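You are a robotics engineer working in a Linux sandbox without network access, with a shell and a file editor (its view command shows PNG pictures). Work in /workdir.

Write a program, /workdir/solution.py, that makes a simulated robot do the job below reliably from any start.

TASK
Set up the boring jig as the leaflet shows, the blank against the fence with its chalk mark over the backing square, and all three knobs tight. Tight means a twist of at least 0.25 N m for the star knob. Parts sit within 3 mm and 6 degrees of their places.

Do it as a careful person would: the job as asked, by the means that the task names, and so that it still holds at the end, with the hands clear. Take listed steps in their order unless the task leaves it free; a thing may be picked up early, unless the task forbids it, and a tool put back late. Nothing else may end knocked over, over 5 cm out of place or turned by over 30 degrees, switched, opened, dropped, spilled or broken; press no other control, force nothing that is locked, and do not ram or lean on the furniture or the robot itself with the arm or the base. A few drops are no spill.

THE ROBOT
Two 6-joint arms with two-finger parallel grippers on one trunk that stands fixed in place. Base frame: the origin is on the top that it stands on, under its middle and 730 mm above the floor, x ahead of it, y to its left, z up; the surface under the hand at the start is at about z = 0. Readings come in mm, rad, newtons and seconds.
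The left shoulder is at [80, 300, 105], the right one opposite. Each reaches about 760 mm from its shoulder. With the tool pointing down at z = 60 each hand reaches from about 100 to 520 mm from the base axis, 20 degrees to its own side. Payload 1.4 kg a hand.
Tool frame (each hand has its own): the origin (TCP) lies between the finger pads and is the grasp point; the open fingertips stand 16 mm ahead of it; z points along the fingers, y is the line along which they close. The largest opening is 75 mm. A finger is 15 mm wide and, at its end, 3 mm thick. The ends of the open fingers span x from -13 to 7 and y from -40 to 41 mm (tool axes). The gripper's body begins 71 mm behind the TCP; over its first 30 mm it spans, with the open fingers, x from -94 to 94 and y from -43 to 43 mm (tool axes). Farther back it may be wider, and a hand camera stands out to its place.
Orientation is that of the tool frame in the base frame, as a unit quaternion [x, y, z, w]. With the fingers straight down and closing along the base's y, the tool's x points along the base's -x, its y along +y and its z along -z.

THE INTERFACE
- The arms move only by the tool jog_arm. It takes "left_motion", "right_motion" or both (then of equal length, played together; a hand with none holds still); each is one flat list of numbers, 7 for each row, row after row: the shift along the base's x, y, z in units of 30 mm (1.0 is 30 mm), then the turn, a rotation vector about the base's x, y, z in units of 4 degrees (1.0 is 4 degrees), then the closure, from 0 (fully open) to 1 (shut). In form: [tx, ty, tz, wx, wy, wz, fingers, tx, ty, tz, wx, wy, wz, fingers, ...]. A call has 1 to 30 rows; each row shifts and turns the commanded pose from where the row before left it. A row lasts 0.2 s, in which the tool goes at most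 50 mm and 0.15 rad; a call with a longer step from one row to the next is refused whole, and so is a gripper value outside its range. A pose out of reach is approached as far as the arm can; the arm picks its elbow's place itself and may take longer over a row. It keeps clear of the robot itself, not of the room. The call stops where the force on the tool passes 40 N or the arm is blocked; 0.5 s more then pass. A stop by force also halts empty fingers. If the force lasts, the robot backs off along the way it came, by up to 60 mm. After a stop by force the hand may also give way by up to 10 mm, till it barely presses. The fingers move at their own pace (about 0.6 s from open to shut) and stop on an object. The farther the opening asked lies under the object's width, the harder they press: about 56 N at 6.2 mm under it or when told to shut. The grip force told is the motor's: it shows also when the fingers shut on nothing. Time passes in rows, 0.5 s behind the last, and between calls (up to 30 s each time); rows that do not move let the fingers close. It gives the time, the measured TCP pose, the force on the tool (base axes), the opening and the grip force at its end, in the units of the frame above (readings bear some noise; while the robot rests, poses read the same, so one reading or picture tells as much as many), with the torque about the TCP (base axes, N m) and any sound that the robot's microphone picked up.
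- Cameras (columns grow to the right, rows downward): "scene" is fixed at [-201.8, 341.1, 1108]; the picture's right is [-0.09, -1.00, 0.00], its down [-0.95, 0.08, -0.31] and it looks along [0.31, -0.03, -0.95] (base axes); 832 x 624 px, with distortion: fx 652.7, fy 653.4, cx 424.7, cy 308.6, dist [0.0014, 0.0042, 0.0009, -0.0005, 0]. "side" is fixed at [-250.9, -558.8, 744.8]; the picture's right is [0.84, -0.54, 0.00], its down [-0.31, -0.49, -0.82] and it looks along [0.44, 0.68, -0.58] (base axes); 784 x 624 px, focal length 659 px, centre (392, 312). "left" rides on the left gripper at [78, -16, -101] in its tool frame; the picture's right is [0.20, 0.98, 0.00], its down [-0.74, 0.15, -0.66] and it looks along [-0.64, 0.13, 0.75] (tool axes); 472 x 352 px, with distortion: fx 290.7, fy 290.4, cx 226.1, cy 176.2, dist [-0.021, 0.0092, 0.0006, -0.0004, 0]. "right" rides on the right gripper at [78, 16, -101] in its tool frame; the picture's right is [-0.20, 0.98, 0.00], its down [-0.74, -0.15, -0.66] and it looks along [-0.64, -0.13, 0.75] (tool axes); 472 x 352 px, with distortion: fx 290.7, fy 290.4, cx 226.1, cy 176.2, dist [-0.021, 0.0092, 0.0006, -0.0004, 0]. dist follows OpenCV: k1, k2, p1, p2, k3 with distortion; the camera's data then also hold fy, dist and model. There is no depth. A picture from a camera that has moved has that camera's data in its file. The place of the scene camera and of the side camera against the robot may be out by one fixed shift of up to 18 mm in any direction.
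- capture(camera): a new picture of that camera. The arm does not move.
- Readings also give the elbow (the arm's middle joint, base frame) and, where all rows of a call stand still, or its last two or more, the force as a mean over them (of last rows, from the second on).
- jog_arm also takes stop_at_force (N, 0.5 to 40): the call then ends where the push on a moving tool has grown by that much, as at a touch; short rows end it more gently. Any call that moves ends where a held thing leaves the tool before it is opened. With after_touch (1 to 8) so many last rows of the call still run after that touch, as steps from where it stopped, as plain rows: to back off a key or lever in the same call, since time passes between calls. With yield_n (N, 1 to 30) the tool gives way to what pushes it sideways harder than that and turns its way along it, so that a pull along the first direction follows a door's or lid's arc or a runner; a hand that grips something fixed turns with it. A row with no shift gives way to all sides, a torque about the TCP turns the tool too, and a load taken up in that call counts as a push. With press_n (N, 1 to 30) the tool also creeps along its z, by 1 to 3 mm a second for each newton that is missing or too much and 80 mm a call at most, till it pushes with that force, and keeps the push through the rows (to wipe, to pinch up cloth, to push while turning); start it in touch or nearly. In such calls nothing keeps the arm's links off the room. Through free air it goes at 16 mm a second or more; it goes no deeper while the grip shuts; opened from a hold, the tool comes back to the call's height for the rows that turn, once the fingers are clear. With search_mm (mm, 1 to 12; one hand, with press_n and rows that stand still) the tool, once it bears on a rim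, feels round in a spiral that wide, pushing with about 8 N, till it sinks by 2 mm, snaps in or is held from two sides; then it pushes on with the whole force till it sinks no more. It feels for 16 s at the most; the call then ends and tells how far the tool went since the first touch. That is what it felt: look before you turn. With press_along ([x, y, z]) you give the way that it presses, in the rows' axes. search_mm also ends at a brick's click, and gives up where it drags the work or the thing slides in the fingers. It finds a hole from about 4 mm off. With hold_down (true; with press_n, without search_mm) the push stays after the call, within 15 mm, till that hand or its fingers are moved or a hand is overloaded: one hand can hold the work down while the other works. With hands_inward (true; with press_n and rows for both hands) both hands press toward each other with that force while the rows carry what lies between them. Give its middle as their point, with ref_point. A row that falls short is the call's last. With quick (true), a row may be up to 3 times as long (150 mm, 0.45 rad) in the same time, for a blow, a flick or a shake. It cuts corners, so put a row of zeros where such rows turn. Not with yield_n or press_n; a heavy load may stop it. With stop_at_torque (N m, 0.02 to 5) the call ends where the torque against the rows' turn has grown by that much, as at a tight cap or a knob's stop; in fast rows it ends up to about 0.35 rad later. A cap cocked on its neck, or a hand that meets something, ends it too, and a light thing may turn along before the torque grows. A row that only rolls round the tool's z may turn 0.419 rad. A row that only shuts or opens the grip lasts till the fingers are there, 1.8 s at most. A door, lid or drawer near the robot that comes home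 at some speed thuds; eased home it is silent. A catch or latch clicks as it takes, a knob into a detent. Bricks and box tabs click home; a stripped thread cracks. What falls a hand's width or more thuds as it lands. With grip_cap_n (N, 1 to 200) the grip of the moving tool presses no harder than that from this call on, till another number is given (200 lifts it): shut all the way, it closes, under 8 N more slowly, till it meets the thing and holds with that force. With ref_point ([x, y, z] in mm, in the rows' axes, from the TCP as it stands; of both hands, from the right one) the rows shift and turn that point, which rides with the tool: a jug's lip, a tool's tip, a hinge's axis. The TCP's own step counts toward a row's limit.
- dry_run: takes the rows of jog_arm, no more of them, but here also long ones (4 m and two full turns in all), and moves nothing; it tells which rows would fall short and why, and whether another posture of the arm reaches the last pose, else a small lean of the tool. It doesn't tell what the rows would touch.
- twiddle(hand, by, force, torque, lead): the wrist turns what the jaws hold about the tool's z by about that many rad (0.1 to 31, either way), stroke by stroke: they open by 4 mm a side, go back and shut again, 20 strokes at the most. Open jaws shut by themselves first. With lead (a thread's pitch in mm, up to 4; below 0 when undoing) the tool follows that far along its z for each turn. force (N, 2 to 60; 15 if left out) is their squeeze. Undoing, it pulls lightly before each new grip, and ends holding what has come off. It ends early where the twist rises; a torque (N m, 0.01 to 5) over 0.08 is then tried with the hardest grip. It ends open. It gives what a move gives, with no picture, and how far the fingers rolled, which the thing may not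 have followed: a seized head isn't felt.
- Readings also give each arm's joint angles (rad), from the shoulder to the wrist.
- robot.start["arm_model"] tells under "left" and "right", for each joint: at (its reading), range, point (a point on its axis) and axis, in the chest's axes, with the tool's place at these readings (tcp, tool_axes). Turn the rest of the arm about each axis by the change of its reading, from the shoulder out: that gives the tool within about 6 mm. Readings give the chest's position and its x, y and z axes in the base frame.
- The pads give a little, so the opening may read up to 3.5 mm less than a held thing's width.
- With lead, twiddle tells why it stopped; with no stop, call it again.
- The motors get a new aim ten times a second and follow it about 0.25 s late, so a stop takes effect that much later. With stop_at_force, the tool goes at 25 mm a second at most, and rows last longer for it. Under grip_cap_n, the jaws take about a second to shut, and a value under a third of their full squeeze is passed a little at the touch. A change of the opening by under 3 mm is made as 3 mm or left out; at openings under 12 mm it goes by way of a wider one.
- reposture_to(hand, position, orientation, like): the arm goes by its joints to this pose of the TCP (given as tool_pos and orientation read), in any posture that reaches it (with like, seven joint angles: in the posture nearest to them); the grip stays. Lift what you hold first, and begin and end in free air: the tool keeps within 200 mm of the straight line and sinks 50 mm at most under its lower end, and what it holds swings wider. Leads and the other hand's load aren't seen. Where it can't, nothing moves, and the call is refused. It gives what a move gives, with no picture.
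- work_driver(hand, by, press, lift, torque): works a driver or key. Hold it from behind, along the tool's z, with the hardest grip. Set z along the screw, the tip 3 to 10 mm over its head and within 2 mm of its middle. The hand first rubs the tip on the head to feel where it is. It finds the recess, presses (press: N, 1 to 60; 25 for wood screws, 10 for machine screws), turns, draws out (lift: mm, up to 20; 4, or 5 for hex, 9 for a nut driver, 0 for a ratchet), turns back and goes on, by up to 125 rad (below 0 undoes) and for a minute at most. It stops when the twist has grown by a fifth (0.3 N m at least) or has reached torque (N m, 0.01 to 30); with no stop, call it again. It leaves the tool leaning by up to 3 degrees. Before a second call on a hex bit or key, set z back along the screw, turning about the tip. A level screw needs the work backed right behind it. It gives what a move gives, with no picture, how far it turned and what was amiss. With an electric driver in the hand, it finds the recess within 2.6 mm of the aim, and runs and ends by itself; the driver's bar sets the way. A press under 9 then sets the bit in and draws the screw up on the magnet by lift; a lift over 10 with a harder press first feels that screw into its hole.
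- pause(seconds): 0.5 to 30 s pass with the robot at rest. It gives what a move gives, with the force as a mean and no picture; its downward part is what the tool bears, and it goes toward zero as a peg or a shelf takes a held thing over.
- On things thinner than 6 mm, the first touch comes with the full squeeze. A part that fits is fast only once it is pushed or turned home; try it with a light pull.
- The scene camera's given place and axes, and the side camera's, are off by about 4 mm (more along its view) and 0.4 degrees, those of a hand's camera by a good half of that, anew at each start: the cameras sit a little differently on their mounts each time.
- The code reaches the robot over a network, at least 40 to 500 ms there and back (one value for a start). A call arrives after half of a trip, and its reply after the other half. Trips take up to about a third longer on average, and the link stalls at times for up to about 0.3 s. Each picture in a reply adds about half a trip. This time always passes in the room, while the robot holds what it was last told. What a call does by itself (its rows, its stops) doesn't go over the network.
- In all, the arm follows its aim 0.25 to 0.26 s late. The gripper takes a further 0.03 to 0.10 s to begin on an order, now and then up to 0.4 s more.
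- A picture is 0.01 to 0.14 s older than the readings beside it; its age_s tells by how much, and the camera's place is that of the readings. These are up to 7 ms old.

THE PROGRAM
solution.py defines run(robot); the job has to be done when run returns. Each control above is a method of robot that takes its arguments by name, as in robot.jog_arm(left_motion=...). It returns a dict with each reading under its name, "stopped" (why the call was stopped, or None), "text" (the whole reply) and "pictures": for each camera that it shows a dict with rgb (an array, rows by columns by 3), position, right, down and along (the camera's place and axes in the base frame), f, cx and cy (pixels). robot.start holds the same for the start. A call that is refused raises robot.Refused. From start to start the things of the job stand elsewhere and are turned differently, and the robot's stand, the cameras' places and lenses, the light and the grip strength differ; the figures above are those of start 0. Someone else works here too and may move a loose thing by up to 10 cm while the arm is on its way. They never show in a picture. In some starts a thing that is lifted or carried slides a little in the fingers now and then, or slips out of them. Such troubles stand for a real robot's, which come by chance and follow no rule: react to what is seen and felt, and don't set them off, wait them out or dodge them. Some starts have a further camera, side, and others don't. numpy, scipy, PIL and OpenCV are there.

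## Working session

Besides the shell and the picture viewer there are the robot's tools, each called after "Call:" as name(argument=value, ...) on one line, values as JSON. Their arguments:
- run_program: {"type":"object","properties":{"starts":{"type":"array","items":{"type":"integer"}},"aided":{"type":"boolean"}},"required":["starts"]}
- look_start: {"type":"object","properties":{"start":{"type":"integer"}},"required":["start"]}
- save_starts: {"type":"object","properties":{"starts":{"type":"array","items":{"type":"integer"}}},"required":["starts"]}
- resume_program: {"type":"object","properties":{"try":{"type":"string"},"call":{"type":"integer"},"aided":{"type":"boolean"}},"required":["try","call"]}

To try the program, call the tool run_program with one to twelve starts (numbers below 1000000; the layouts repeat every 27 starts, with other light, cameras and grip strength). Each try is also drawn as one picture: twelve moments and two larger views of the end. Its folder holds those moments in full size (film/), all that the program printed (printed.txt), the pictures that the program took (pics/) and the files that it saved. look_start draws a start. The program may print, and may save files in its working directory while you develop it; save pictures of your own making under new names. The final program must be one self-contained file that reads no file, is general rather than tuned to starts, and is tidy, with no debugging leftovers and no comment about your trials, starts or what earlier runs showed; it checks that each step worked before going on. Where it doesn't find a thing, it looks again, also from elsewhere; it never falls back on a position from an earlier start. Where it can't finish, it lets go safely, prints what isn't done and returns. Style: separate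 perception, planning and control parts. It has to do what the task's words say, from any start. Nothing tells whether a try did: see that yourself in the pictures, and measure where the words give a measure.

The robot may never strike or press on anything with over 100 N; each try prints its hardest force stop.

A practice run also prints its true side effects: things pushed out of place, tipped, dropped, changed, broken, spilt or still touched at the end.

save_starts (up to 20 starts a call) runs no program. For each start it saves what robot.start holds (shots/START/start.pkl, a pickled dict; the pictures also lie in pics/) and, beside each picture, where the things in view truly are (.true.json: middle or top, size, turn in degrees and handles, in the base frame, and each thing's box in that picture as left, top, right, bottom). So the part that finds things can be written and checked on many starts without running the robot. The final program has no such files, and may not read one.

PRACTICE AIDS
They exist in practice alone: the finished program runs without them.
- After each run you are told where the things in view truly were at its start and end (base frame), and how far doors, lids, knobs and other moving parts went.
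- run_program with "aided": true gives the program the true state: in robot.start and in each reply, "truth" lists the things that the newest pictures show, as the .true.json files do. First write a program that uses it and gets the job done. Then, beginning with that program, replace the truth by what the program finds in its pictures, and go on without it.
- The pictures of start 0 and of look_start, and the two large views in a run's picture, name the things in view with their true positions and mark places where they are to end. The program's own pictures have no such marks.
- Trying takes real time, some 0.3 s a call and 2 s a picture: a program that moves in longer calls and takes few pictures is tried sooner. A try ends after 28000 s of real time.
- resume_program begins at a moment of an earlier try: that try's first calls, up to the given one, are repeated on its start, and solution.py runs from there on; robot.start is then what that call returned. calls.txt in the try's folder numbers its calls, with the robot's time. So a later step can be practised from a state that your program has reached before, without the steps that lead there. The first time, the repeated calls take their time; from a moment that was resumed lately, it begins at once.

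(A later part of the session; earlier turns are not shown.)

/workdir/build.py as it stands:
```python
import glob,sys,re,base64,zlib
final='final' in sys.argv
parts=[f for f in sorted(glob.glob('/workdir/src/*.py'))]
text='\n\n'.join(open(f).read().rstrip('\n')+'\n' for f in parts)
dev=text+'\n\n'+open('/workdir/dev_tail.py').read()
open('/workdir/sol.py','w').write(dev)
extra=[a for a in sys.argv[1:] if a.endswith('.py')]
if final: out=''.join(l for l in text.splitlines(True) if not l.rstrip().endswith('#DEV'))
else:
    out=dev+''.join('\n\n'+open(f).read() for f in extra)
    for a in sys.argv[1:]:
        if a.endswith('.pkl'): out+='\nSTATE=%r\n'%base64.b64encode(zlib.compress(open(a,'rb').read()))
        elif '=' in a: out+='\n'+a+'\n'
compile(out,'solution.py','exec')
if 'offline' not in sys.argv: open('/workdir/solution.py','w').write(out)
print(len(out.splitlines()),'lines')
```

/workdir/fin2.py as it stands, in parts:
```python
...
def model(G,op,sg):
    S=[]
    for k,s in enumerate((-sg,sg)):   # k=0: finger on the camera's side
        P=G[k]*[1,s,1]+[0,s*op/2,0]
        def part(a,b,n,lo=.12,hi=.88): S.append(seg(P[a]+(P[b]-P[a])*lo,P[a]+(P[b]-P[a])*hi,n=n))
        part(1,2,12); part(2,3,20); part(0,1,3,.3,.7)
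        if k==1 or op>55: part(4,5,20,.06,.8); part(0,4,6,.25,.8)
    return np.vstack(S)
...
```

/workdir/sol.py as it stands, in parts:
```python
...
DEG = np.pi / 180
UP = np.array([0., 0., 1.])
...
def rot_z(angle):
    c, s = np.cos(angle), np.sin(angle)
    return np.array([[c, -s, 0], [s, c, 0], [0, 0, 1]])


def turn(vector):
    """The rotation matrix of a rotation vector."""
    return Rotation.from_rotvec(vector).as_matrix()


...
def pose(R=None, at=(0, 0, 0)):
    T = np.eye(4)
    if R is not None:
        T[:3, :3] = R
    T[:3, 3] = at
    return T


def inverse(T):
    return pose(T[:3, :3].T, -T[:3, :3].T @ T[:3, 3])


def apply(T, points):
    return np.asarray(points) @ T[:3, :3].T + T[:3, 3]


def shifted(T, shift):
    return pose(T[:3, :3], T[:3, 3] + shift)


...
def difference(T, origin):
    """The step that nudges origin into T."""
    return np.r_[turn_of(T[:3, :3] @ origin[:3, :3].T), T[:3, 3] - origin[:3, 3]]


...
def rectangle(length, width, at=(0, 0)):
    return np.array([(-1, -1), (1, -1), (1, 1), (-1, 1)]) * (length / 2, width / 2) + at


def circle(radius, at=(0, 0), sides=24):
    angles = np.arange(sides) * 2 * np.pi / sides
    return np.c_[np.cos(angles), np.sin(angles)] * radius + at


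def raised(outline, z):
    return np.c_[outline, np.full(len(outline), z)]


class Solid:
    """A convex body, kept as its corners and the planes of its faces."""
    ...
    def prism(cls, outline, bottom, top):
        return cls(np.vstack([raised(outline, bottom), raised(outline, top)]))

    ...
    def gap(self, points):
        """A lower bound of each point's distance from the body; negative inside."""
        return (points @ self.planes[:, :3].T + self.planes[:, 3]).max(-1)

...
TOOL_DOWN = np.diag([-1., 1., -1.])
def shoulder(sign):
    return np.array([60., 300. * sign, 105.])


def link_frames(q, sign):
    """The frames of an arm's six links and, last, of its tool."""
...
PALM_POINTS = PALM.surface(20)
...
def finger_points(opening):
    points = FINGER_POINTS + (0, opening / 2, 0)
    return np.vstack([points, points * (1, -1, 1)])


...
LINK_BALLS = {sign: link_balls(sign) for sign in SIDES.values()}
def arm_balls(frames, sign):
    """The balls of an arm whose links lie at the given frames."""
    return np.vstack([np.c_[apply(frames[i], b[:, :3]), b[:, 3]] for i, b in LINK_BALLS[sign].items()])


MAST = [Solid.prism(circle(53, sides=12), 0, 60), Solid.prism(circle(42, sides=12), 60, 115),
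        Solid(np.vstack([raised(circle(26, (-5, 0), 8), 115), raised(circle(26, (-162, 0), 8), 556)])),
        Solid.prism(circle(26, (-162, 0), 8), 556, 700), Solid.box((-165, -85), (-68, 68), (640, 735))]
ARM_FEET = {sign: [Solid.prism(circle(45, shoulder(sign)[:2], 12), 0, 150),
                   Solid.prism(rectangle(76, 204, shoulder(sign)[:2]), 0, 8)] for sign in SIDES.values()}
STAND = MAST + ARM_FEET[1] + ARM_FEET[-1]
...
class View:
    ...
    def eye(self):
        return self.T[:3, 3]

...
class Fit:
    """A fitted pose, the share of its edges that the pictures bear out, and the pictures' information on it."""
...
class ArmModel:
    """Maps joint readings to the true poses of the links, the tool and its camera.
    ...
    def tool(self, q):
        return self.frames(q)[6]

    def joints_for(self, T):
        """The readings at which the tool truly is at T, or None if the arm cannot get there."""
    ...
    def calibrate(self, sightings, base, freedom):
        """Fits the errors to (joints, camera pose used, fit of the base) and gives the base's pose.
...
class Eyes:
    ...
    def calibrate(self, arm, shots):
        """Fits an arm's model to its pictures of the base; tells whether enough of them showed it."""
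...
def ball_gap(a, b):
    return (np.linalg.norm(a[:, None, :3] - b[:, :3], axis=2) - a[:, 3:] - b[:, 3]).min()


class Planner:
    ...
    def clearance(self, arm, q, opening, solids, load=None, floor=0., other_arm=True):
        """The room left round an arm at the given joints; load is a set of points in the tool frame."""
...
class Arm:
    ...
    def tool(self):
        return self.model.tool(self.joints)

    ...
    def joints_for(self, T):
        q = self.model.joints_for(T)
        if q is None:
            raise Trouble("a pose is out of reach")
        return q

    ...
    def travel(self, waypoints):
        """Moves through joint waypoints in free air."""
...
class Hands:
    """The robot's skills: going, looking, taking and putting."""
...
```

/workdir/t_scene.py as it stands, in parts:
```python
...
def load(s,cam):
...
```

```bash
cd /workdir; grep -v "travel\|calibration view" runs/012_start13/log.txt | cut -c1-170 | head -60;  grep "calibrate" runs/012_start24/log.txt | cut -c1-170; ls runs/012_start13
```

```text
0/0 leaflet 0.82 0.83 [607.26 -53.23 136.33  46.62 -46.88 -81.22]
19/48 mount 0.84 [-1.36 -1.    2.81  0.03 -0.22  0.07]
19/48 calibrate 1 1.93 [ 0.46 -0.33  0.42 -2.05  2.05  2.57] [-0.03  0.01  6.03  6.  ] [-0.09 -0.08 -0.05] [ 0.63 -0.67  0.81 -2.45  0.46 -2.41]
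19/48 calibrate 2 10.11 [-0.15  0.15  0.23 -2.12  1.87  1.64] [-0.87  2.74  7.63  6.23] [-0.12 -0.31 -0.03] [-4.   -0.67 -0.15 -3.76  1.2  -1.56]
19/48 calibrate 3 18.27 [ 0.51  0.84 -0.32 -3.05  2.26  2.12] [2.57 5.6  5.92 6.08] [ 0.32  0.21 -0.04] [ 0.78 -0.77 -0.81 -3.51  1.98  0.7 ]
19/48 calibrate 4 24.91 [ 0.16  0.66  0.67 -3.67  1.6   1.87] [3.85 3.55 6.69 5.86] [-0.18  0.14 -0.02] [-0.1  -1.71 -1.26 -3.32  2.    3.64]
19/48 calibrate 5 33.81 [ 0.43  0.35  0.38 -3.17  1.86  2.11] [5.86 3.29 8.76 7.59] [-0.07  0.18 -0.03] [ 0.15 -1.89 -0.74 -2.93  1.9   1.41]
19/48 calibrate 6 44.94 [ 0.36  0.19  0.49 -3.14  1.85  2.05] [ 6.87  2.7  10.32  7.46] [-0.03  0.23 -0.03] [-0.42 -1.27  0.85 -3.2   1.8   2.58]
19/48 calibrate 7 53.39 [ 0.44  0.4  -0.42 -2.46  1.95  2.17] [ 5.75  2.62 11.24  6.43] [ 0.04  0.23 -0.04] [-0.48 -0.88  0.99 -3.33  1.99 -0.16]
19/48 calibrate 8 68.94 [ 0.26  0.42 -0.29 -2.47  1.81  2.  ] [ 5.56  2.05  8.81 11.44] [ 0.03  0.22 -0.04] [-0.72 -0.59 -0.1  -3.46  1.68 -0.66]
19/48 calibrate 9 78.33 [ 0.26  0.48 -0.49 -2.36  1.79  1.95] [ 5.35  3.26  7.77 12.35] [ 0.03  0.18 -0.04] [-0.66 -0.56  0.15 -3.48  1.75 -0.93]
19/48 survey [('base', [289.0, -48.0, 36.0], 1.0), ('leaflet', [617.0, -59.0, 136.0], 1.0), ('knob board', [344.0, 203.0, 7.0], np.float64(1.15)), ('fence', [451.0, -61.0
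19/48 STEP backing square
39/99 mount 0.86 [-0.82 -2.4   2.    0.06 -0.15  0.08]
39/99 calibrate 1 0.79 [-1.25  1.19 -0.74  0.21  0.6   1.91] [ 0.06 -0.01  6.    6.  ] [0.01 0.06 0.05] [-0.81  0.01 -0.4   1.2   1.94  1.07]
39/99 calibrate 2 2.01 [-1.23  1.59 -1.32  0.36  0.69  1.88] [2.84 0.48 6.09 5.98] [-0.07  0.01  0.03] [-1.8   0.87 -0.4   0.07 -0.61  1.12]
39/99 calibrate 3 5.22 [ 0.28  0.59 -0.79  0.82  0.65  3.37] [2.93 1.23 6.   6.06] [-0.05  0.    0.07] [-0.96  0.12  0.66 10.17 -2.52 -1.89]
39/99 calibrate 4 13.51 [ 0.25  0.5  -0.78  0.95  0.57  3.29] [2.77 2.87 5.4  7.25] [ 0.01 -0.01  0.07] [-0.97  0.14 -0.46 10.66 -2.   -3.47]
39/99 calibrate 5 24.52 [ 0.3   0.57 -0.82  0.91  0.54  3.27] [2.62 2.98 6.33 7.35] [0.02 0.06 0.07] [-0.68  0.3  -0.57 10.6  -2.15 -3.21]
39/99 calibrate 6 30.29 [ 0.2   0.39 -0.09  0.35  0.5   3.1 ] [4.21 2.81 6.19 6.92] [-0.06  0.09  0.06] [-0.43  0.4  -0.72 10.59 -1.27 -1.06]
39/99 calibrate 7 38.07 [ 0.06  0.51 -0.11  0.24  0.45  2.93] [3.21 2.   4.26 8.38] [-0.08  0.15  0.06] [-0.31  0.49 -1.73  9.84 -1.3  -1.58]
39/99 calibrate 8 44.39 [ 0.17  0.36 -0.02  0.33  0.5   3.01] [4.37 1.1  6.6  6.46] [-0.08  0.09  0.06] [-0.37  0.3  -0.76 10.33 -1.11 -1.06]
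39/99 calibrate 9 50.39 [0.15 0.3  0.06 0.31 0.5  3.01] [3.72 0.85 5.83 6.74] [-0.07  0.09  0.06] [-0.41  0.25 -0.89 10.29 -1.   -1.03]
41/108   examine backing square [(np.float64(1.04), np.float64(0.61), np.float64(0.88))] [ 0.38  2.86 -1.63  0.05 -0.03  0.39]
41/108  plan right 0 2.16 59.0 True
44/116   refine backing square 0.56 189 [-1.57  0.63  0.48  0.04  0.29  0.11]
46/118     settle [ -1.45  -3.71 -19.16] [0. 0. 0. 0. 0. 0.]
47/120     settle [ -0.54  -4.06 -18.58] [-0.4  0.4  0.4 -0.4 -0.4 -0.3]
48/121    stopped: None 35.78 [-3.  -1.  -1.7]
48/121     at grasp [  0.13  -5.18 -29.65] [-3.  -1.  -1.7]
49/122 Traceback (most recent call last):
  File "solution.py", line 1960, in run
    _run(Rec(robot))
    ~~~~^^^^^^^^^^^^
  File "solution.py", line 1902, in run
    Job(robot).work()
    ~~~~~~~~~~~~~~~^^
  File "solution.py", line 1897, in work
    self.fit(self.steps[self.done])
    ~~~~~~~~^^^^^^^^^^^^^^^^^^^^^^^
  File "solution.py", line 1885, in fit
    hands.take(thing, plan)
    ~~~~~~~~~~^^^^^^^^^^^^^
  File "solution.py", line 1741, in take
    raise Trouble(f"the fingers met something beside the {kind.name}")
<run_path>.Trouble: the fingers met something beside the backing square

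19/52 calibrate 1 0.68 [-1.27 -1.13  0.44 -1.05 -0.59  1.32] [0.13 0.01 6.02 6.  ] [ 0.02 -0.05 -0.03] [ 0.45  0.03  0.49 -1.21  0.02 -1.4 ]
19/52 calibrate 2 1.95 [-0.72  0.21 -0.56 -1.54 -0.66  1.96] [1.43 0.28 6.   5.89] [-0.1   0.14 -0.03] [ 0.93 -0.88  0.31 -2.77  1.14 -0.92]
19/52 calibrate 3 4.85 [ 0.51  0.23 -0.46 -1.6  -0.62  3.28] [ 1.81 -0.42  5.61  6.23] [-0.1   0.05 -0.09] [-0.93  1.43 -0.28 -3.01  1.97 -1.08]
19/52 calibrate 4 7.03 [ 0.15  0.07  0.   -1.72 -0.43  2.88] [ 3.54 -0.86  6.39  6.69] [ 0.12  0.14 -0.07] [-0.97  0.19 -1.8  -2.7   1.71 -1.47]
19/52 calibrate 5 9.23 [ 0.23  0.11  0.14 -1.95 -0.4   2.99] [ 2.65 -0.34  5.17  7.44] [ 0.14  0.15 -0.07] [-1.04  0.29 -1.55 -2.82  1.74 -0.29]
19/52 calibrate 6 11.83 [ 0.05  0.05 -0.39 -1.31 -0.53  2.78] [ 3.59 -0.07  4.43  8.92] [ 0.07  0.07 -0.06] [-1.09 -0.07 -1.16 -2.72  1.69 -2.66]
19/52 calibrate 7 15.27 [ 0.01 -0.06 -0.38 -1.22 -0.61  2.74] [ 3.2  -1.12  4.14 10.03] [ 0.03  0.01 -0.06] [-1.16 -0.1  -1.39 -2.63  1.72 -3.17]
19/52 calibrate 8 16.35 [-0.   -0.08 -0.37 -1.23 -0.61  2.71] [ 3.31 -1.12  4.52 11.07] [ 0.02  0.03 -0.06] [-1.14 -0.1  -1.33 -2.62  1.7  -3.17]
19/52 calibrate 9 43.95 [ 0.12  0.07 -0.43 -1.27 -0.61  2.83] [ 3.97  0.04 -0.7   9.71] [-0.04  0.01 -0.06] [-0.98  0.   -2.51 -2.74  1.81 -4.22]
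calibration_left.pkl
calibration_right.pkl
calls.txt
film
film.png
log.txt
o_0041_inspect.jpg
o_0044_take.jpg
pics
printed.txt
solution.py
state_0019.pkl
v_0041_inspect.pkl
v_0044_take.pkl
```

View /workdir/runs/012_start13/film.png

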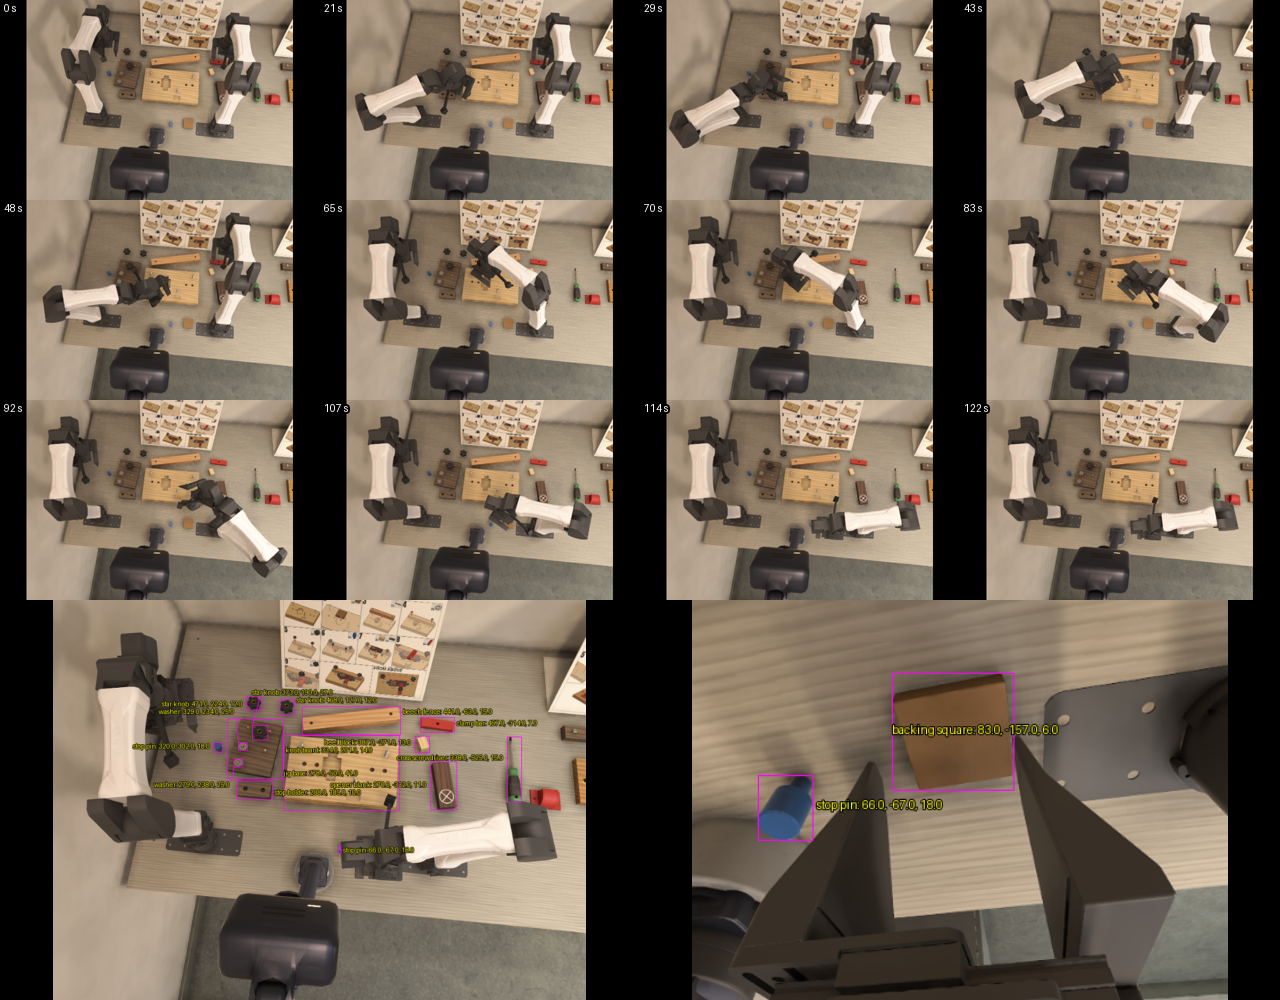

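```bash
cd /workdir; cat > t_cal.py <<'E'
from sol import *
import sol,glob
sol.log=lambda *a:None
for f in sys.argv[1:] if (sys:=__import__('sys')) else 0:
    S,mount,B=pickle.load(open(f,'rb')); m=ArmModel(1 if 'left' in f else -1); m.mount=mount
    ss=[(q,u,Fit(T,1,1,I)) for q,u,T,I in S]
    for _ in range(3): B=m.calibrate(ss,B,np.array([8,8,.5*DEG]))
    print(f, np.degrees(m.errors[:6]), m.errors[6:10]*1000, m.errors[13:])
    prev=None
    for q,u,fit in ss:
        cam=m.tool(q)@mount; seen=B@inverse(fit.T)@u   # true camera pose
        d=difference(seen@inverse(mount),m.tool(q))
        J=np.array([difference(m.tool(q+1e-5*e),m.tool(q))/1e-5 for e in np.eye(6)]).T
        print('  q',q,'d',np.degrees(d[:3]),d[3:],'dq',np.degrees(np.linalg.solve(J,d)),'dir',np.sign(q-prev).astype(int) if prev is not None else '')
        prev=q
E
python3 t_cal.py runs/012_*/calibration*.pkl
cat > x3.py <<'E'
def run(robot):
    h=Hands(robot); rng=np.random.default_rng(0); D=[]; arm=h.arms[1]; arm.model.errors[:]=0
    q0=np.array([-.9,.05,1.75,1.3,1.57,0]); arm.travel([q0])
    n=0
    while n<260:
        at=(rng.uniform(20,200),rng.uniform(-220,60),rng.uniform(17,30)); R=turn(np.r_[rng.normal(size=2)*.3*(n%2),0])@rot_z(rng.uniform(0,6.3))@TOOL_DOWN
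        T=pose(R,at); q=arm.model.joints_for(T); q1=arm.model.joints_for(shifted(T,UP*70))
        if q is None or q1 is None: continue
        c=h.planner.clearance(arm,q,59,STAND,floor=-40,other_arm=False)
        if not -8<c<39: continue
        path=list(np.linspace(q0,q1,7)[1:])+[arm.model.joints_for(shifted(T,UP*z)) for z in (50,30,15,0)]
        if any(p is None for p in path): continue
        rows=[]; aim=arm.aim
        for p in path:
            P=link_frames(p,-1)[6]; s=difference(P,aim); aim=P; rows+=[*s[3:]/30,*s[:3]/(4*DEG),1-59/75]
        try: r=robot.dry_run(right_motion=[float(x) for x in rows])
        except robot.Refused as e: r={'text':'refused '+str(e)}
        D.append((q,c,r['text'],{k:v for k,v in r.items() if k!='text'})); n+=1
    pickle.dump(D,open('dry.pkl','wb'))
E
python3 build.py x3.py
```

```text
runs/012_start12/calibration_left.pkl [ 0.29 -0.17 -0.47 -0.18  1.42  1.37] [ 2.87 -4.76 -1.54  4.49] [-0.69  0.01 -3.62 -0.05 -0.05 -6.39]
  q [-0.05 -0.1   1.88  1.36  1.57 -0.05] d [-0.15 -0.13  0.09] [ 0.81  0.35 -0.26] dq [-0.19  0.06 -0.02 -0.17 -0.16 -0.1 ] dir 
  q [ 0.65 -0.03  1.82  1.36  1.57 -0.93] d [ 0.13 -0.17  0.03] [-0.76 -0.16 -0.08] dq [ 0.25 -0.15  0.19 -0.08  0.21  0.28] dir [ 1  1 -1 -1  1 -1]
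  q [ 0.35 -0.58  2.02  1.44  1.59 -0.7 ] d [ 0.06  0.31 -0.02] [0.66 0.08 0.36] dq [-0.21  0.42 -0.3   0.17 -0.12 -0.2 ] dir [-1 -1  1  1  1  1]
  q [ 0.07 -0.29  2.03  1.41  1.57 -2.03] d [-0.1   0.09  0.01] [ 0.23  0.3  -0.06] dq [-0.18  0.12 -0.1   0.05 -0.11 -0.17] dir [-1  1  1 -1 -1 -1]
  q [ 0.13 -0.49  2.17  1.2   1.54  0.66] d [-0.2   0.23 -0.03] [-0.11 -0.08 -0.11] dq [-0.2   0.17 -0.06  0.1  -0.28 -0.16] dir [ 1 -1  1 -1 -1  1]
  q [-0.3  -0.61  2.26  1.24  1.52  1.8 ] d [-0.29  0.2  -0.1 ] [-0.02  0.3  -0.98] dq [-0.41  0.26  0.08 -0.05 -0.35 -0.43] dir [-1 -1  1  1 -1  1]
  q [ 0.4  -0.08  1.86  1.36  1.57  1.45] d [ 0.18 -0.26 -0.12] [-0.24 -0.2  -0.28] dq [ 0.24 -0.17  0.18 -0.18  0.27  0.11] dir [ 1  1 -1  1  1 -1]
  q [ 0.65 -0.89  2.28  1.23  1.63 -1.47] d [-0.1  -0.2   0.08] [-0.43  0.25  0.52] dq [ 0.19 -0.24  0.01  0.04  0.18  0.21] dir [ 1 -1  1 -1  1 -1]
  q [ 0.43 -0.83  2.24  1.21  1.52  1.49] d [-0.23  0.07  0.05] [0.1  0.57 1.5 ] dq [-0.67  0.05 -0.31  0.23 -0.53 -0.4 ] dir [-1  1 -1 -1 -1  1]
runs/012_start13/calibration_left.pkl [ 0.27  0.49 -0.51 -2.36  1.79  1.94] [ 5.31  3.41  7.77 12.24] [-0.66 -0.57  0.23 -0.09  0.03 -0.89]
  q [ 0.92  0.44  1.24  1.46  1.57 -0.13] d [ 0.16 -0.32  0.42] [-0.23 -0.17  0.25] dq [ 0.16 -0.04  0.   -0.01  0.38  0.56] dir 
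  q [ 1.12  0.01  1.76  0.85  1.59 -0.46] d [ 0.13 -0.31 -0.1 ] [-0.55  0.13 -1.05] dq [ 0.23 -0.11  0.39 -0.3   0.36 -0.06] dir [ 1 -1  1 -1  1 -1]
  q [ 0.92 -0.42  2.08  0.95  1.58  0.39] d [-0.07 -0.25 -0.12] [-0.2  -0.34 -1.35] dq [ 0.2  -0.2   0.49 -0.51  0.18 -0.02] dir [-1 -1  1  1 -1  1]
  q [ 1.05 -0.29  2.25  0.39  1.55  1.58] d [ 0.25  0.53 -0.08] [0.41 1.1  2.36] dq [-0.39  0.03 -0.85  1.3  -0.58 -0.08] dir [ 1  1  1 -1 -1  1]
  q [ 0.69 -0.66  2.65  0.38  1.43  1.8 ] d [-0.16 -0.09 -0.09] [1.35 0.33 0.4 ] dq [-0.51  0.16 -0.02 -0.28 -0.48 -0.37] dir [-1 -1  1 -1 -1  1]
  q [0.93 0.11 1.72 1.04 1.55 1.98] d [-0.03 -0.17  0.21] [-0.56  0.08  0.02] dq [ 0.17 -0.22  0.27 -0.18  0.22  0.33] dir [ 1  1 -1  1  1  1]
  q [1.06 0.44 1.07 1.37 1.57 1.59] d [-0.01 -0.45  0.18] [-1.61 -0.25 -0.18] dq [ 0.4  -0.46  0.73 -0.49  0.54  0.44] dir [ 1  1 -1  1  1 -1]
  q [ 0.93 -0.1   1.73  1.26  1.58 -1.69] d [ 0.1  -0.15  0.12] [-1.01 -1.62 -0.06] dq [ 0.51  0.16 -0.1  -0.05  0.36  0.55] dir [-1 -1  1 -1  1 -1]
  q [ 1.13 -0.32  2.32  0.35  1.6  -1.5 ] d [ 0.19 -0.24 -0.49] [ 0.06 -0.02  0.21] dq [-0.11 -0.06  0.02  0.08 -0.24 -0.63] dir [ 1 -1  1 -1  1  1]
runs/012_start13/calibration_right.pkl [0.01 0.29 0.07 0.32 0.5  3.03] [3.75 0.65 5.97 6.74] [-0.42  0.25 -0.95  0.19  0.01 -1.12]
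  q [ 0.87  0.37  1.34  1.43  1.57 -0.17] d [-0.04 -0.19 -0.3 ] [0.63 0.18 0.1 ] dq [-0.02  0.05 -0.11 -0.04  0.16  0.28] dir 
  q [ 1.04  0.48  1.19  1.48  1.57 -1.58] d [-0.04 -0.11 -0.15] [-0.54 -0.04 -0.48] dq [ 0.11 -0.1   0.27 -0.2   0.11  0.26] dir [ 1  1 -1  1  1 -1]
  q [ 0.78  0.03  1.75  1.37  1.57 -1.84] d [ 0.05 -0.04 -0.25] [ 0.38 -0.19 -0.22] dq [-0.08  0.01  0.03 -0.11 -0.01  0.17] dir [-1 -1  1 -1 -1 -1]
  q [ 0.87 -0.65  2.42  0.84  1.67 -1.78] d [-0.07 -0.09  0.24] [ 0.14  0.18 -0.37] dq [-0.02 -0.02  0.12 -0.14 -0.03 -0.28] dir [ 1 -1  1 -1  1  1]
  q [ 0.99 -0.25  1.98  0.89  1.59 -0.07] d [-0.13 -0.14  0.29] [-0.41  0.06 -0.55] dq [ 0.17 -0.02  0.14 -0.08  0.11 -0.2 ] dir [ 1  1 -1  1 -1  1]
  q [ 0.67 -0.64  2.18  1.08  1.57  0.67] d [-0.07 -0.14  0.12] [ 0.05  0.34 -0.22] dq [ 0.21 -0.01  0.06 -0.13  0.17  0.01] dir [-1 -1  1  1 -1  1]
  q [ 0.76 -0.92  2.52  0.76  1.5   1.83] d [ 0.12 -0.09  0.24] [-0.36 -0.59  1.35] dq [-0.39 -0.18 -0.18  0.24 -0.46 -0.43] dir [ 1 -1  1 -1 -1  1]
  q [ 0.81 -0.12  1.72  1.27  1.56  1.86] d [-0.09 -0.19  0.11] [-1.24  0.06 -0.32] dq [ 0.31 -0.22  0.25 -0.1   0.24  0.14] dir [ 1  1 -1  1  1  1]
  q [0.87 0.53 1.11 1.51 1.57 1.39] d [-0.12 -0.35 -0.1 ] [-0.43 -0.11  0.32] dq [ 0.18 -0.25  0.25 -0.13  0.34  0.28] dir [ 1  1 -1  1  1 -1]
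runs/012_start24/calibration_left.pkl [ 0.08  0.07 -0.44 -1.28 -0.61  2.84] [ 3.95  0.07 -0.71  9.73] [-0.97  0.01 -2.51 -0.06  0.03 -4.21]
  q [ 0.08 -0.08  1.86  1.37  1.57  0.07] d [ 0.01 -0.07 -0.02] [ 0.32  0.01 -0.03] dq [ 0.    0.01 -0.01 -0.07  0.02 -0.01] dir 
  q [-0.62 -0.02  1.8   1.36  1.57  0.95] d [-0.13 -0.15 -0.01] [ 0.03  0.06 -0.16] dq [-0.12 -0.03  0.09 -0.11 -0.2  -0.13] dir [-1  1 -1 -1  1  1]
  q [-0.38 -0.47  2.16  1.2   1.54  0.67] d [-0.17  0.06  0.2 ] [-0.11  0.4  -0.08] dq [-0.25  0.09 -0.03  0.06 -0.15 -0.01] dir [ 1 -1  1 -1 -1 -1]
  q [-0.13 -0.63  2.27  1.24  1.52  1.97] d [ 0.13 -0.01  0.01] [ 0.05 -0.17 -0.17] dq [ 0.22 -0.03  0.03 -0.04  0.19  0.19] dir [ 1 -1  1  1 -1  1]
  q [-0.79 -0.78  2.43  0.98  1.44  1.34] d [-0.36  0.    0.14] [-0.23  0.52 -0.24] dq [-0.45  0.25 -0.06  0.08 -0.38 -0.14] dir [-1 -1  1 -1 -1 -1]
  q [-0.16 -0.57  2.01  1.44  1.59 -0.69] d [ 0.01  0.23 -0.07] [ 0.14 -0.21  0.05] dq [ 0.14  0.22 -0.13  0.13  0.06  0.06] dir [ 1  1 -1  1  1 -1]
  q [-0.38 -0.09  1.87  1.36  1.57 -1.42] d [-0.18 -0.1  -0.05] [-0.24 -0.29 -0.05] dq [-0.09 -0.1   0.07  0.01 -0.21 -0.14] dir [-1  1 -1 -1 -1 -1]
  q [ 0.23 -0.27  2.01  1.4   1.57 -1.86] d [ 0.13 -0.05 -0.08] [-0.02 -0.12  0.19] dq [ 0.14 -0.03  0.    0.01  0.14  0.05] dir [ 1 -1  1  1  1 -1]
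  q [-0.39 -0.89  2.28  1.23  1.64 -1.45] d [ 0.03  0.1  -0.21] [-0.64  1.56  3.15] dq [-1.27  0.33 -0.84  0.52 -0.74 -1.29] dir [-1 -1  1 -1  1  1]
1984 lines
```

Call:
run_program(starts=[13])

```text
start 13: the program ran to its end; ended at 46 s after 261 calls; force stops 0; side effects: none; picture: runs/013_start13/film.png
truly, at the start (base frame, mm): backing square middle [83.0, -157.0, 6.0], turned -179.0 degrees; beech fence middle [441.0, -63.0, 15.0], turned -77.0 degrees; washer middle [329.0, 234.0, 25.0], turned -95.0 degrees; stop pin middle [320.0, 302.0, 18.0], turned 125.0 degrees; washer middle [279.0, 238.0, 25.0], turned -95.0 degrees; stop pin middle [66.0, -67.0, 18.0], turned 108.0 degrees; opener blank middle [270.0, -332.0, 11.0], turned 9.0 degrees; heel block middle [387.0, -271.0, 13.0], turned 21.0 degrees; clamp bar middle [457.0, -314.0, 7.0], turned -3.0 degrees; star knob middle [471.0, 224.0, 12.0], turned -76.0 degrees; star knob middle [468.0, 127.0, 12.0], turned 177.0 degrees; star knob middle [373.0, 190.0, 27.0], turned 86.0 degrees; knob board middle [334.0, 201.0, 14.0], turned -95.0 degrees; stop holder middle [208.0, 185.0, 10.0], turned -90.0 degrees; cross screwdriver middle [338.0, -525.0, 15.0], turned 0.0 degrees; jig base middle [278.0, -50.0, 41.0], turned -90.0 degrees
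truly, at the end (base frame, mm): backing square middle [83.0, -157.0, 6.0], turned -179.0 degrees; beech fence middle [441.0, -63.0, 15.0], turned -77.0 degrees; washer middle [329.0, 234.0, 25.0], turned -95.0 degrees; stop pin middle [320.0, 302.0, 18.0], turned 125.0 degrees; washer middle [279.0, 238.0, 25.0], turned -95.0 degrees; stop pin middle [66.0, -67.0, 18.0], turned 108.0 degrees; opener blank middle [270.0, -332.0, 11.0], turned 9.0 degrees; heel block middle [387.0, -271.0, 13.0], turned 21.0 degrees; clamp bar middle [457.0, -314.0, 7.0], turned -3.0 degrees; star knob middle [471.0, 224.0, 12.0], turned -76.0 degrees; star knob middle [468.0, 127.0, 12.0], turned 177.0 degrees; star knob middle [373.0, 190.0, 27.0], turned 86.0 degrees; knob board middle [334.0, 201.0, 14.0], turned -95.0 degrees; cross screwdriver middle [338.0, -525.0, 15.0], turned 0.0 degrees; cast opener middle [258.0, -615.0, 17.0], turned 0.0 degrees; stop holder middle [208.0, 185.0, 10.0], turned -90.0 degrees
```

```bash
cd /workdir; python3 - <<'E'
from sol import *
import re,collections
D=pickle.load(open('runs/013_start13/dry.pkl','rb'))
print(D[0][3]); 
C=collections.Counter(re.sub(r'[-\d.]+','#',t) for q,c,t,_ in D)
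for k,v in C.most_common(6): print(v,k[:600])
bad=[d for d in D if 'short' in d[2] and 'No row' not in d[2]]
print(bad[0][2], bad[0][3])
E
```

```text
{'stopped': None, 'every row is in reach': '', 'pictures': {}}
183 every row is in reach
27 right hand would fall short: row #, #, # (row #: the arm would meet the robot's body; short by # mm and # rad; no clear posture reaches the last pose from here)
11 right hand would fall short: row # (row #: the arm would meet the robot's body; short by # mm and # rad; no clear posture reaches the last pose from here; it does with the tool turned by [#, #, #] rad about the base axes)
8 right hand would fall short: row #, #, #, # (row #: the arm would meet the robot's body; short by # mm and # rad; no clear posture reaches the last pose from here)
7 right hand would fall short: row #, # (row #: the arm would meet the robot's body; short by # mm and # rad; no clear posture reaches the last pose from here; it does with the tool turned by [#, #, #] rad about the base axes)
7 right hand would fall short: row #, #, #, #, # (row #: the arm would meet the robot's body; short by # mm and # rad; no clear posture reaches the last pose from here)
right hand would fall short: row 8, 9, 10 (row 8: the arm would meet the robot's body; short by 7.0 mm and 0.0 rad; no clear posture reaches the last pose from here) {'stopped': None, 'right hand would fall short': "row 8, 9, 10 (row 8: the arm would meet the robot's body; short by 7.0 mm and 0.0 rad; no clear posture reaches the last pose from here)", 'pictures': {}}
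```

```bash
cd /workdir; cat > t_dry.py <<'E'
from sol import *
D=pickle.load(open('runs/013_start13/dry.pkl','rb'))
rows=[]
for q,c,t,_ in D:
    F=link_frames(q,-1); T=F[6]; sp=arm_balls(F,-1); n=len(LINK_BALLS[-1][1]); n6=len(LINK_BALLS[-1][6])
    parts={'fing':np.c_[apply(T,finger_points(59)),np.zeros(len(finger_points(59)))],'palm':np.c_[apply(T,PALM_POINTS),np.zeros(len(PALM_POINTS))],'hand':sp[-n6:],'fore':sp[n:-n6]}
    g={}
    for pn,P in parts.items():
        for sn,S in (('mastfoot',MAST[:2]),('mast',MAST[2:]),('foot',ARM_FEET[-1][:1]),('plate',ARM_FEET[-1][1:])):
            g[pn+'-'+sn]=min((s.gap(P[:,:3])-P[:,3]).min() for s in S)
    g['upper']=ball_gap(np.vstack([parts['fing'][::7],parts['palm'],parts['hand']]),sp[:n])
    k=sorted(g,key=g.get)
    rows.append((g[k[0]],k[0],'BAD' if 'short' in t else 'ok',k[1],g[k[1]],T[:3,3].round(),t[27:100] if 'meet' not in t and 'short' in t else ''))
for name in sorted({r[1] for r in rows}):
    print(name,' '.join('%.0f%s'%(r[0],'X' if r[2]=='BAD' else '') for r in sorted(rows,key=lambda r:r[0]) if r[1]==name))
for r in rows:
    if r[2]=='BAD' and r[0]>18: print(r)
E
python3 t_dry.py
```

```text
fing-mast 89
fing-mastfoot -6X -5 -3X 3 10 15 15 31 33 33
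fing-plate -4X -4X -4X -3X -3X -2X -1X -1X 1X 1X 1X 2X 2X 2X 2X 3X 3X 4X 4X 4X 4X 4X 4X 4X 5X 6X 7X 8X 8X 9X 9X 9X 9X 9 11X 11X 11X 11X 11 13 14X 15 15X 15X 15X 15 16X 17 18X 18 18X 19 19 20 21X 21 21X 22 23X 23 23 25 25 26X 27 28X 28 29 29 30 32 32 33 33 35 35 38 44 59 65 76
fore-foot 8 8 9X 18X 22 25
fore-mast -3X 4X 7 10
fore-mastfoot 14X 15X 16X 21 25 26
hand-foot -4X -3X -3X 1 4X 5 10 11 24 31
hand-mast -3X 3 3
hand-mastfoot -4 -4 -3 -1 1 1 3 7 7 7 7 8 8 10X 10X 10 10 10 12 13 15 16 17 22 22 23 24 26 27 28 30 32 32 33 34 35 37 37 39 39 83
hand-plate 33 75
palm-foot 3X 10X 15X 15X 25 27X 36 37 38
palm-mastfoot -1 -1 -1 1 2 3 4 5X 5 5 5 5 6 6 7 8 9 10 12 12 12 13 15 18 20 21 23 23 24 24 24 24 25 25 25 25 26 26 26 26 28 28 28 28 28 30 31 32 32 34 35 37 37 38 38 40 40 41 42 42 48 67
upper -7X -5X -1X 0X 0 2X 2 4 4X 5 12 12 14 18 19 20 20 25 25 26 32 37 44 67 80
(np.float64(22.9945117262767), 'fing-plate', 'BAD', 'fore-mastfoot', np.float64(27.90257156268035), array([  92., -138.,   21.]), '')
(np.float64(18.215024590786683), 'fing-plate', 'BAD', 'palm-foot', np.float64(23.14951351268354), array([ 129., -211.,   23.]), '')
(np.float64(26.482543812348048), 'fing-plate', 'BAD', 'fing-mastfoot', np.float64(27.389544446645864), array([  23., -113.,   21.]), '')
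(np.float64(27.83511604049246), 'fing-plate', 'BAD', 'palm-foot', np.float64(28.827900816774815), array([ 179., -177.,   22.]), '')
(np.float64(21.360758426221267), 'fing-plate', 'BAD', 'palm-foot', np.float64(37.151577878637966), array([ 150., -207.,   23.]), '')
(np.float64(18.464830213518184), 'fing-plate', 'BAD', 'palm-foot', np.float64(47.89300353603184), array([  80., -146.,   29.]), '')
(np.float64(20.839504237119627), 'fing-plate', 'BAD', 'hand-mastfoot', np.float64(31.673015648002455), array([  48., -138.,   21.]), '')
(np.float64(26.588068064310157), 'palm-foot', 'BAD', 'fing-plate', np.float64(36.51587801372216), array([ 175., -220.,   23.]), '')
(np.float64(18.494122026117623), 'fore-foot', 'BAD', 'fing-mastfoot', np.float64(28.5668570161941), array([  25., -113.,   29.]), '')
```

```bash
cd /workdir; cat > t_dry2.py <<'E'
from sol import *
import re,collections
D=pickle.load(open('runs/013_start13/dry.pkl','rb'))
C=collections.Counter(re.sub(r'row [\d, ]+|[-\d.]+','#',t) for q,c,t,_ in D)
for k,v in C.most_common(9): print(v,k[:300])
P=[];bad=np.array(['short' in d[2] for d in D]); U=[]
for q,c,t,_ in D:
    F=link_frames(q,-1); T=F[6]; sp=arm_balls(F,-1); n=len(LINK_BALLS[-1][1]); n6=len(LINK_BALLS[-1][6])
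    f=apply(T,np.vstack([finger_points(59)[::3],PALM_POINTS])); P.append(np.vstack([np.c_[f,np.zeros(len(f))],sp[n:]]))
    U.append(ball_gap(np.vstack([P[-1][:len(f)],sp[-n6:]]),sp[:n]))
P=np.array(P); U=np.array(U); sh=shoulder(-1)
def gap(S): return np.min([(s.gap(P[...,:3])-P[...,3]).min(1) for s in S],0)
gm=gap(MAST); use=(gm>17)&(U>5); print(use.sum(),bad[use].sum())
res=[]
for hx,hy,h,r,h2 in itertools.product((38,50,60),(102,112),(8,20,40,60),(45,55),(0,40,70,100)):
    pl=raised(rectangle(2*hx,2*hy,sh[:2]),h); S=[Solid.prism(circle(r,sh[:2],12),0,150),Solid(np.vstack([pl,pl*(1,1,0)]+([raised(circle(r,sh[:2],12),h2)] if h2 else [])))]
    g=gap(S)[use]; b=bad[use]; ms=np.arange(-10,30); e=[((g<m)!=b).sum() for m in ms]; res.append((min(e),ms[np.argmin(e)],g[b].max(),(g[~b]<g[b].max()).sum(),hx,hy,h,r,h2))
for r in sorted(res)[:8]: print(np.array(r))
E
python3 t_dry2.py
```

```text
183 every row is in reach
45 right hand would fall short: #(#: the arm would meet the robot's body; short by # mm and # rad; no clear posture reaches the last pose from here)
29 right hand would fall short: #(#: the arm would meet the robot's body; short by # mm and # rad; no clear posture reaches the last pose from here; it does with the tool turned by [#, #, #] rad about the base axes)
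3 right hand would fall short: #(#: the arm would meet the robot's body; short by # mm and # rad; another posture of the arm reaches the last pose)
186 59
[  7.     0.    16.93  34.    38.   112.    60.    55.    70.  ]
[  8.    -2.    12.59  25.    38.   112.    60.    55.   100.  ]
[  8.    -1.    17.57  30.    38.   112.    60.    45.   100.  ]
[  8.     0.    20.93  37.    38.   112.    60.    45.    70.  ]
[  9.    -1.    15.74  33.    50.   112.    60.    45.    70.  ]
[  9.     2.    26.59  46.    38.   112.    60.    45.    40.  ]
[  9.     7.    26.59  40.    38.   102.    60.    45.    40.  ]
[  9.     8.    21.37  32.    38.   102.    60.    45.    70.  ]
```

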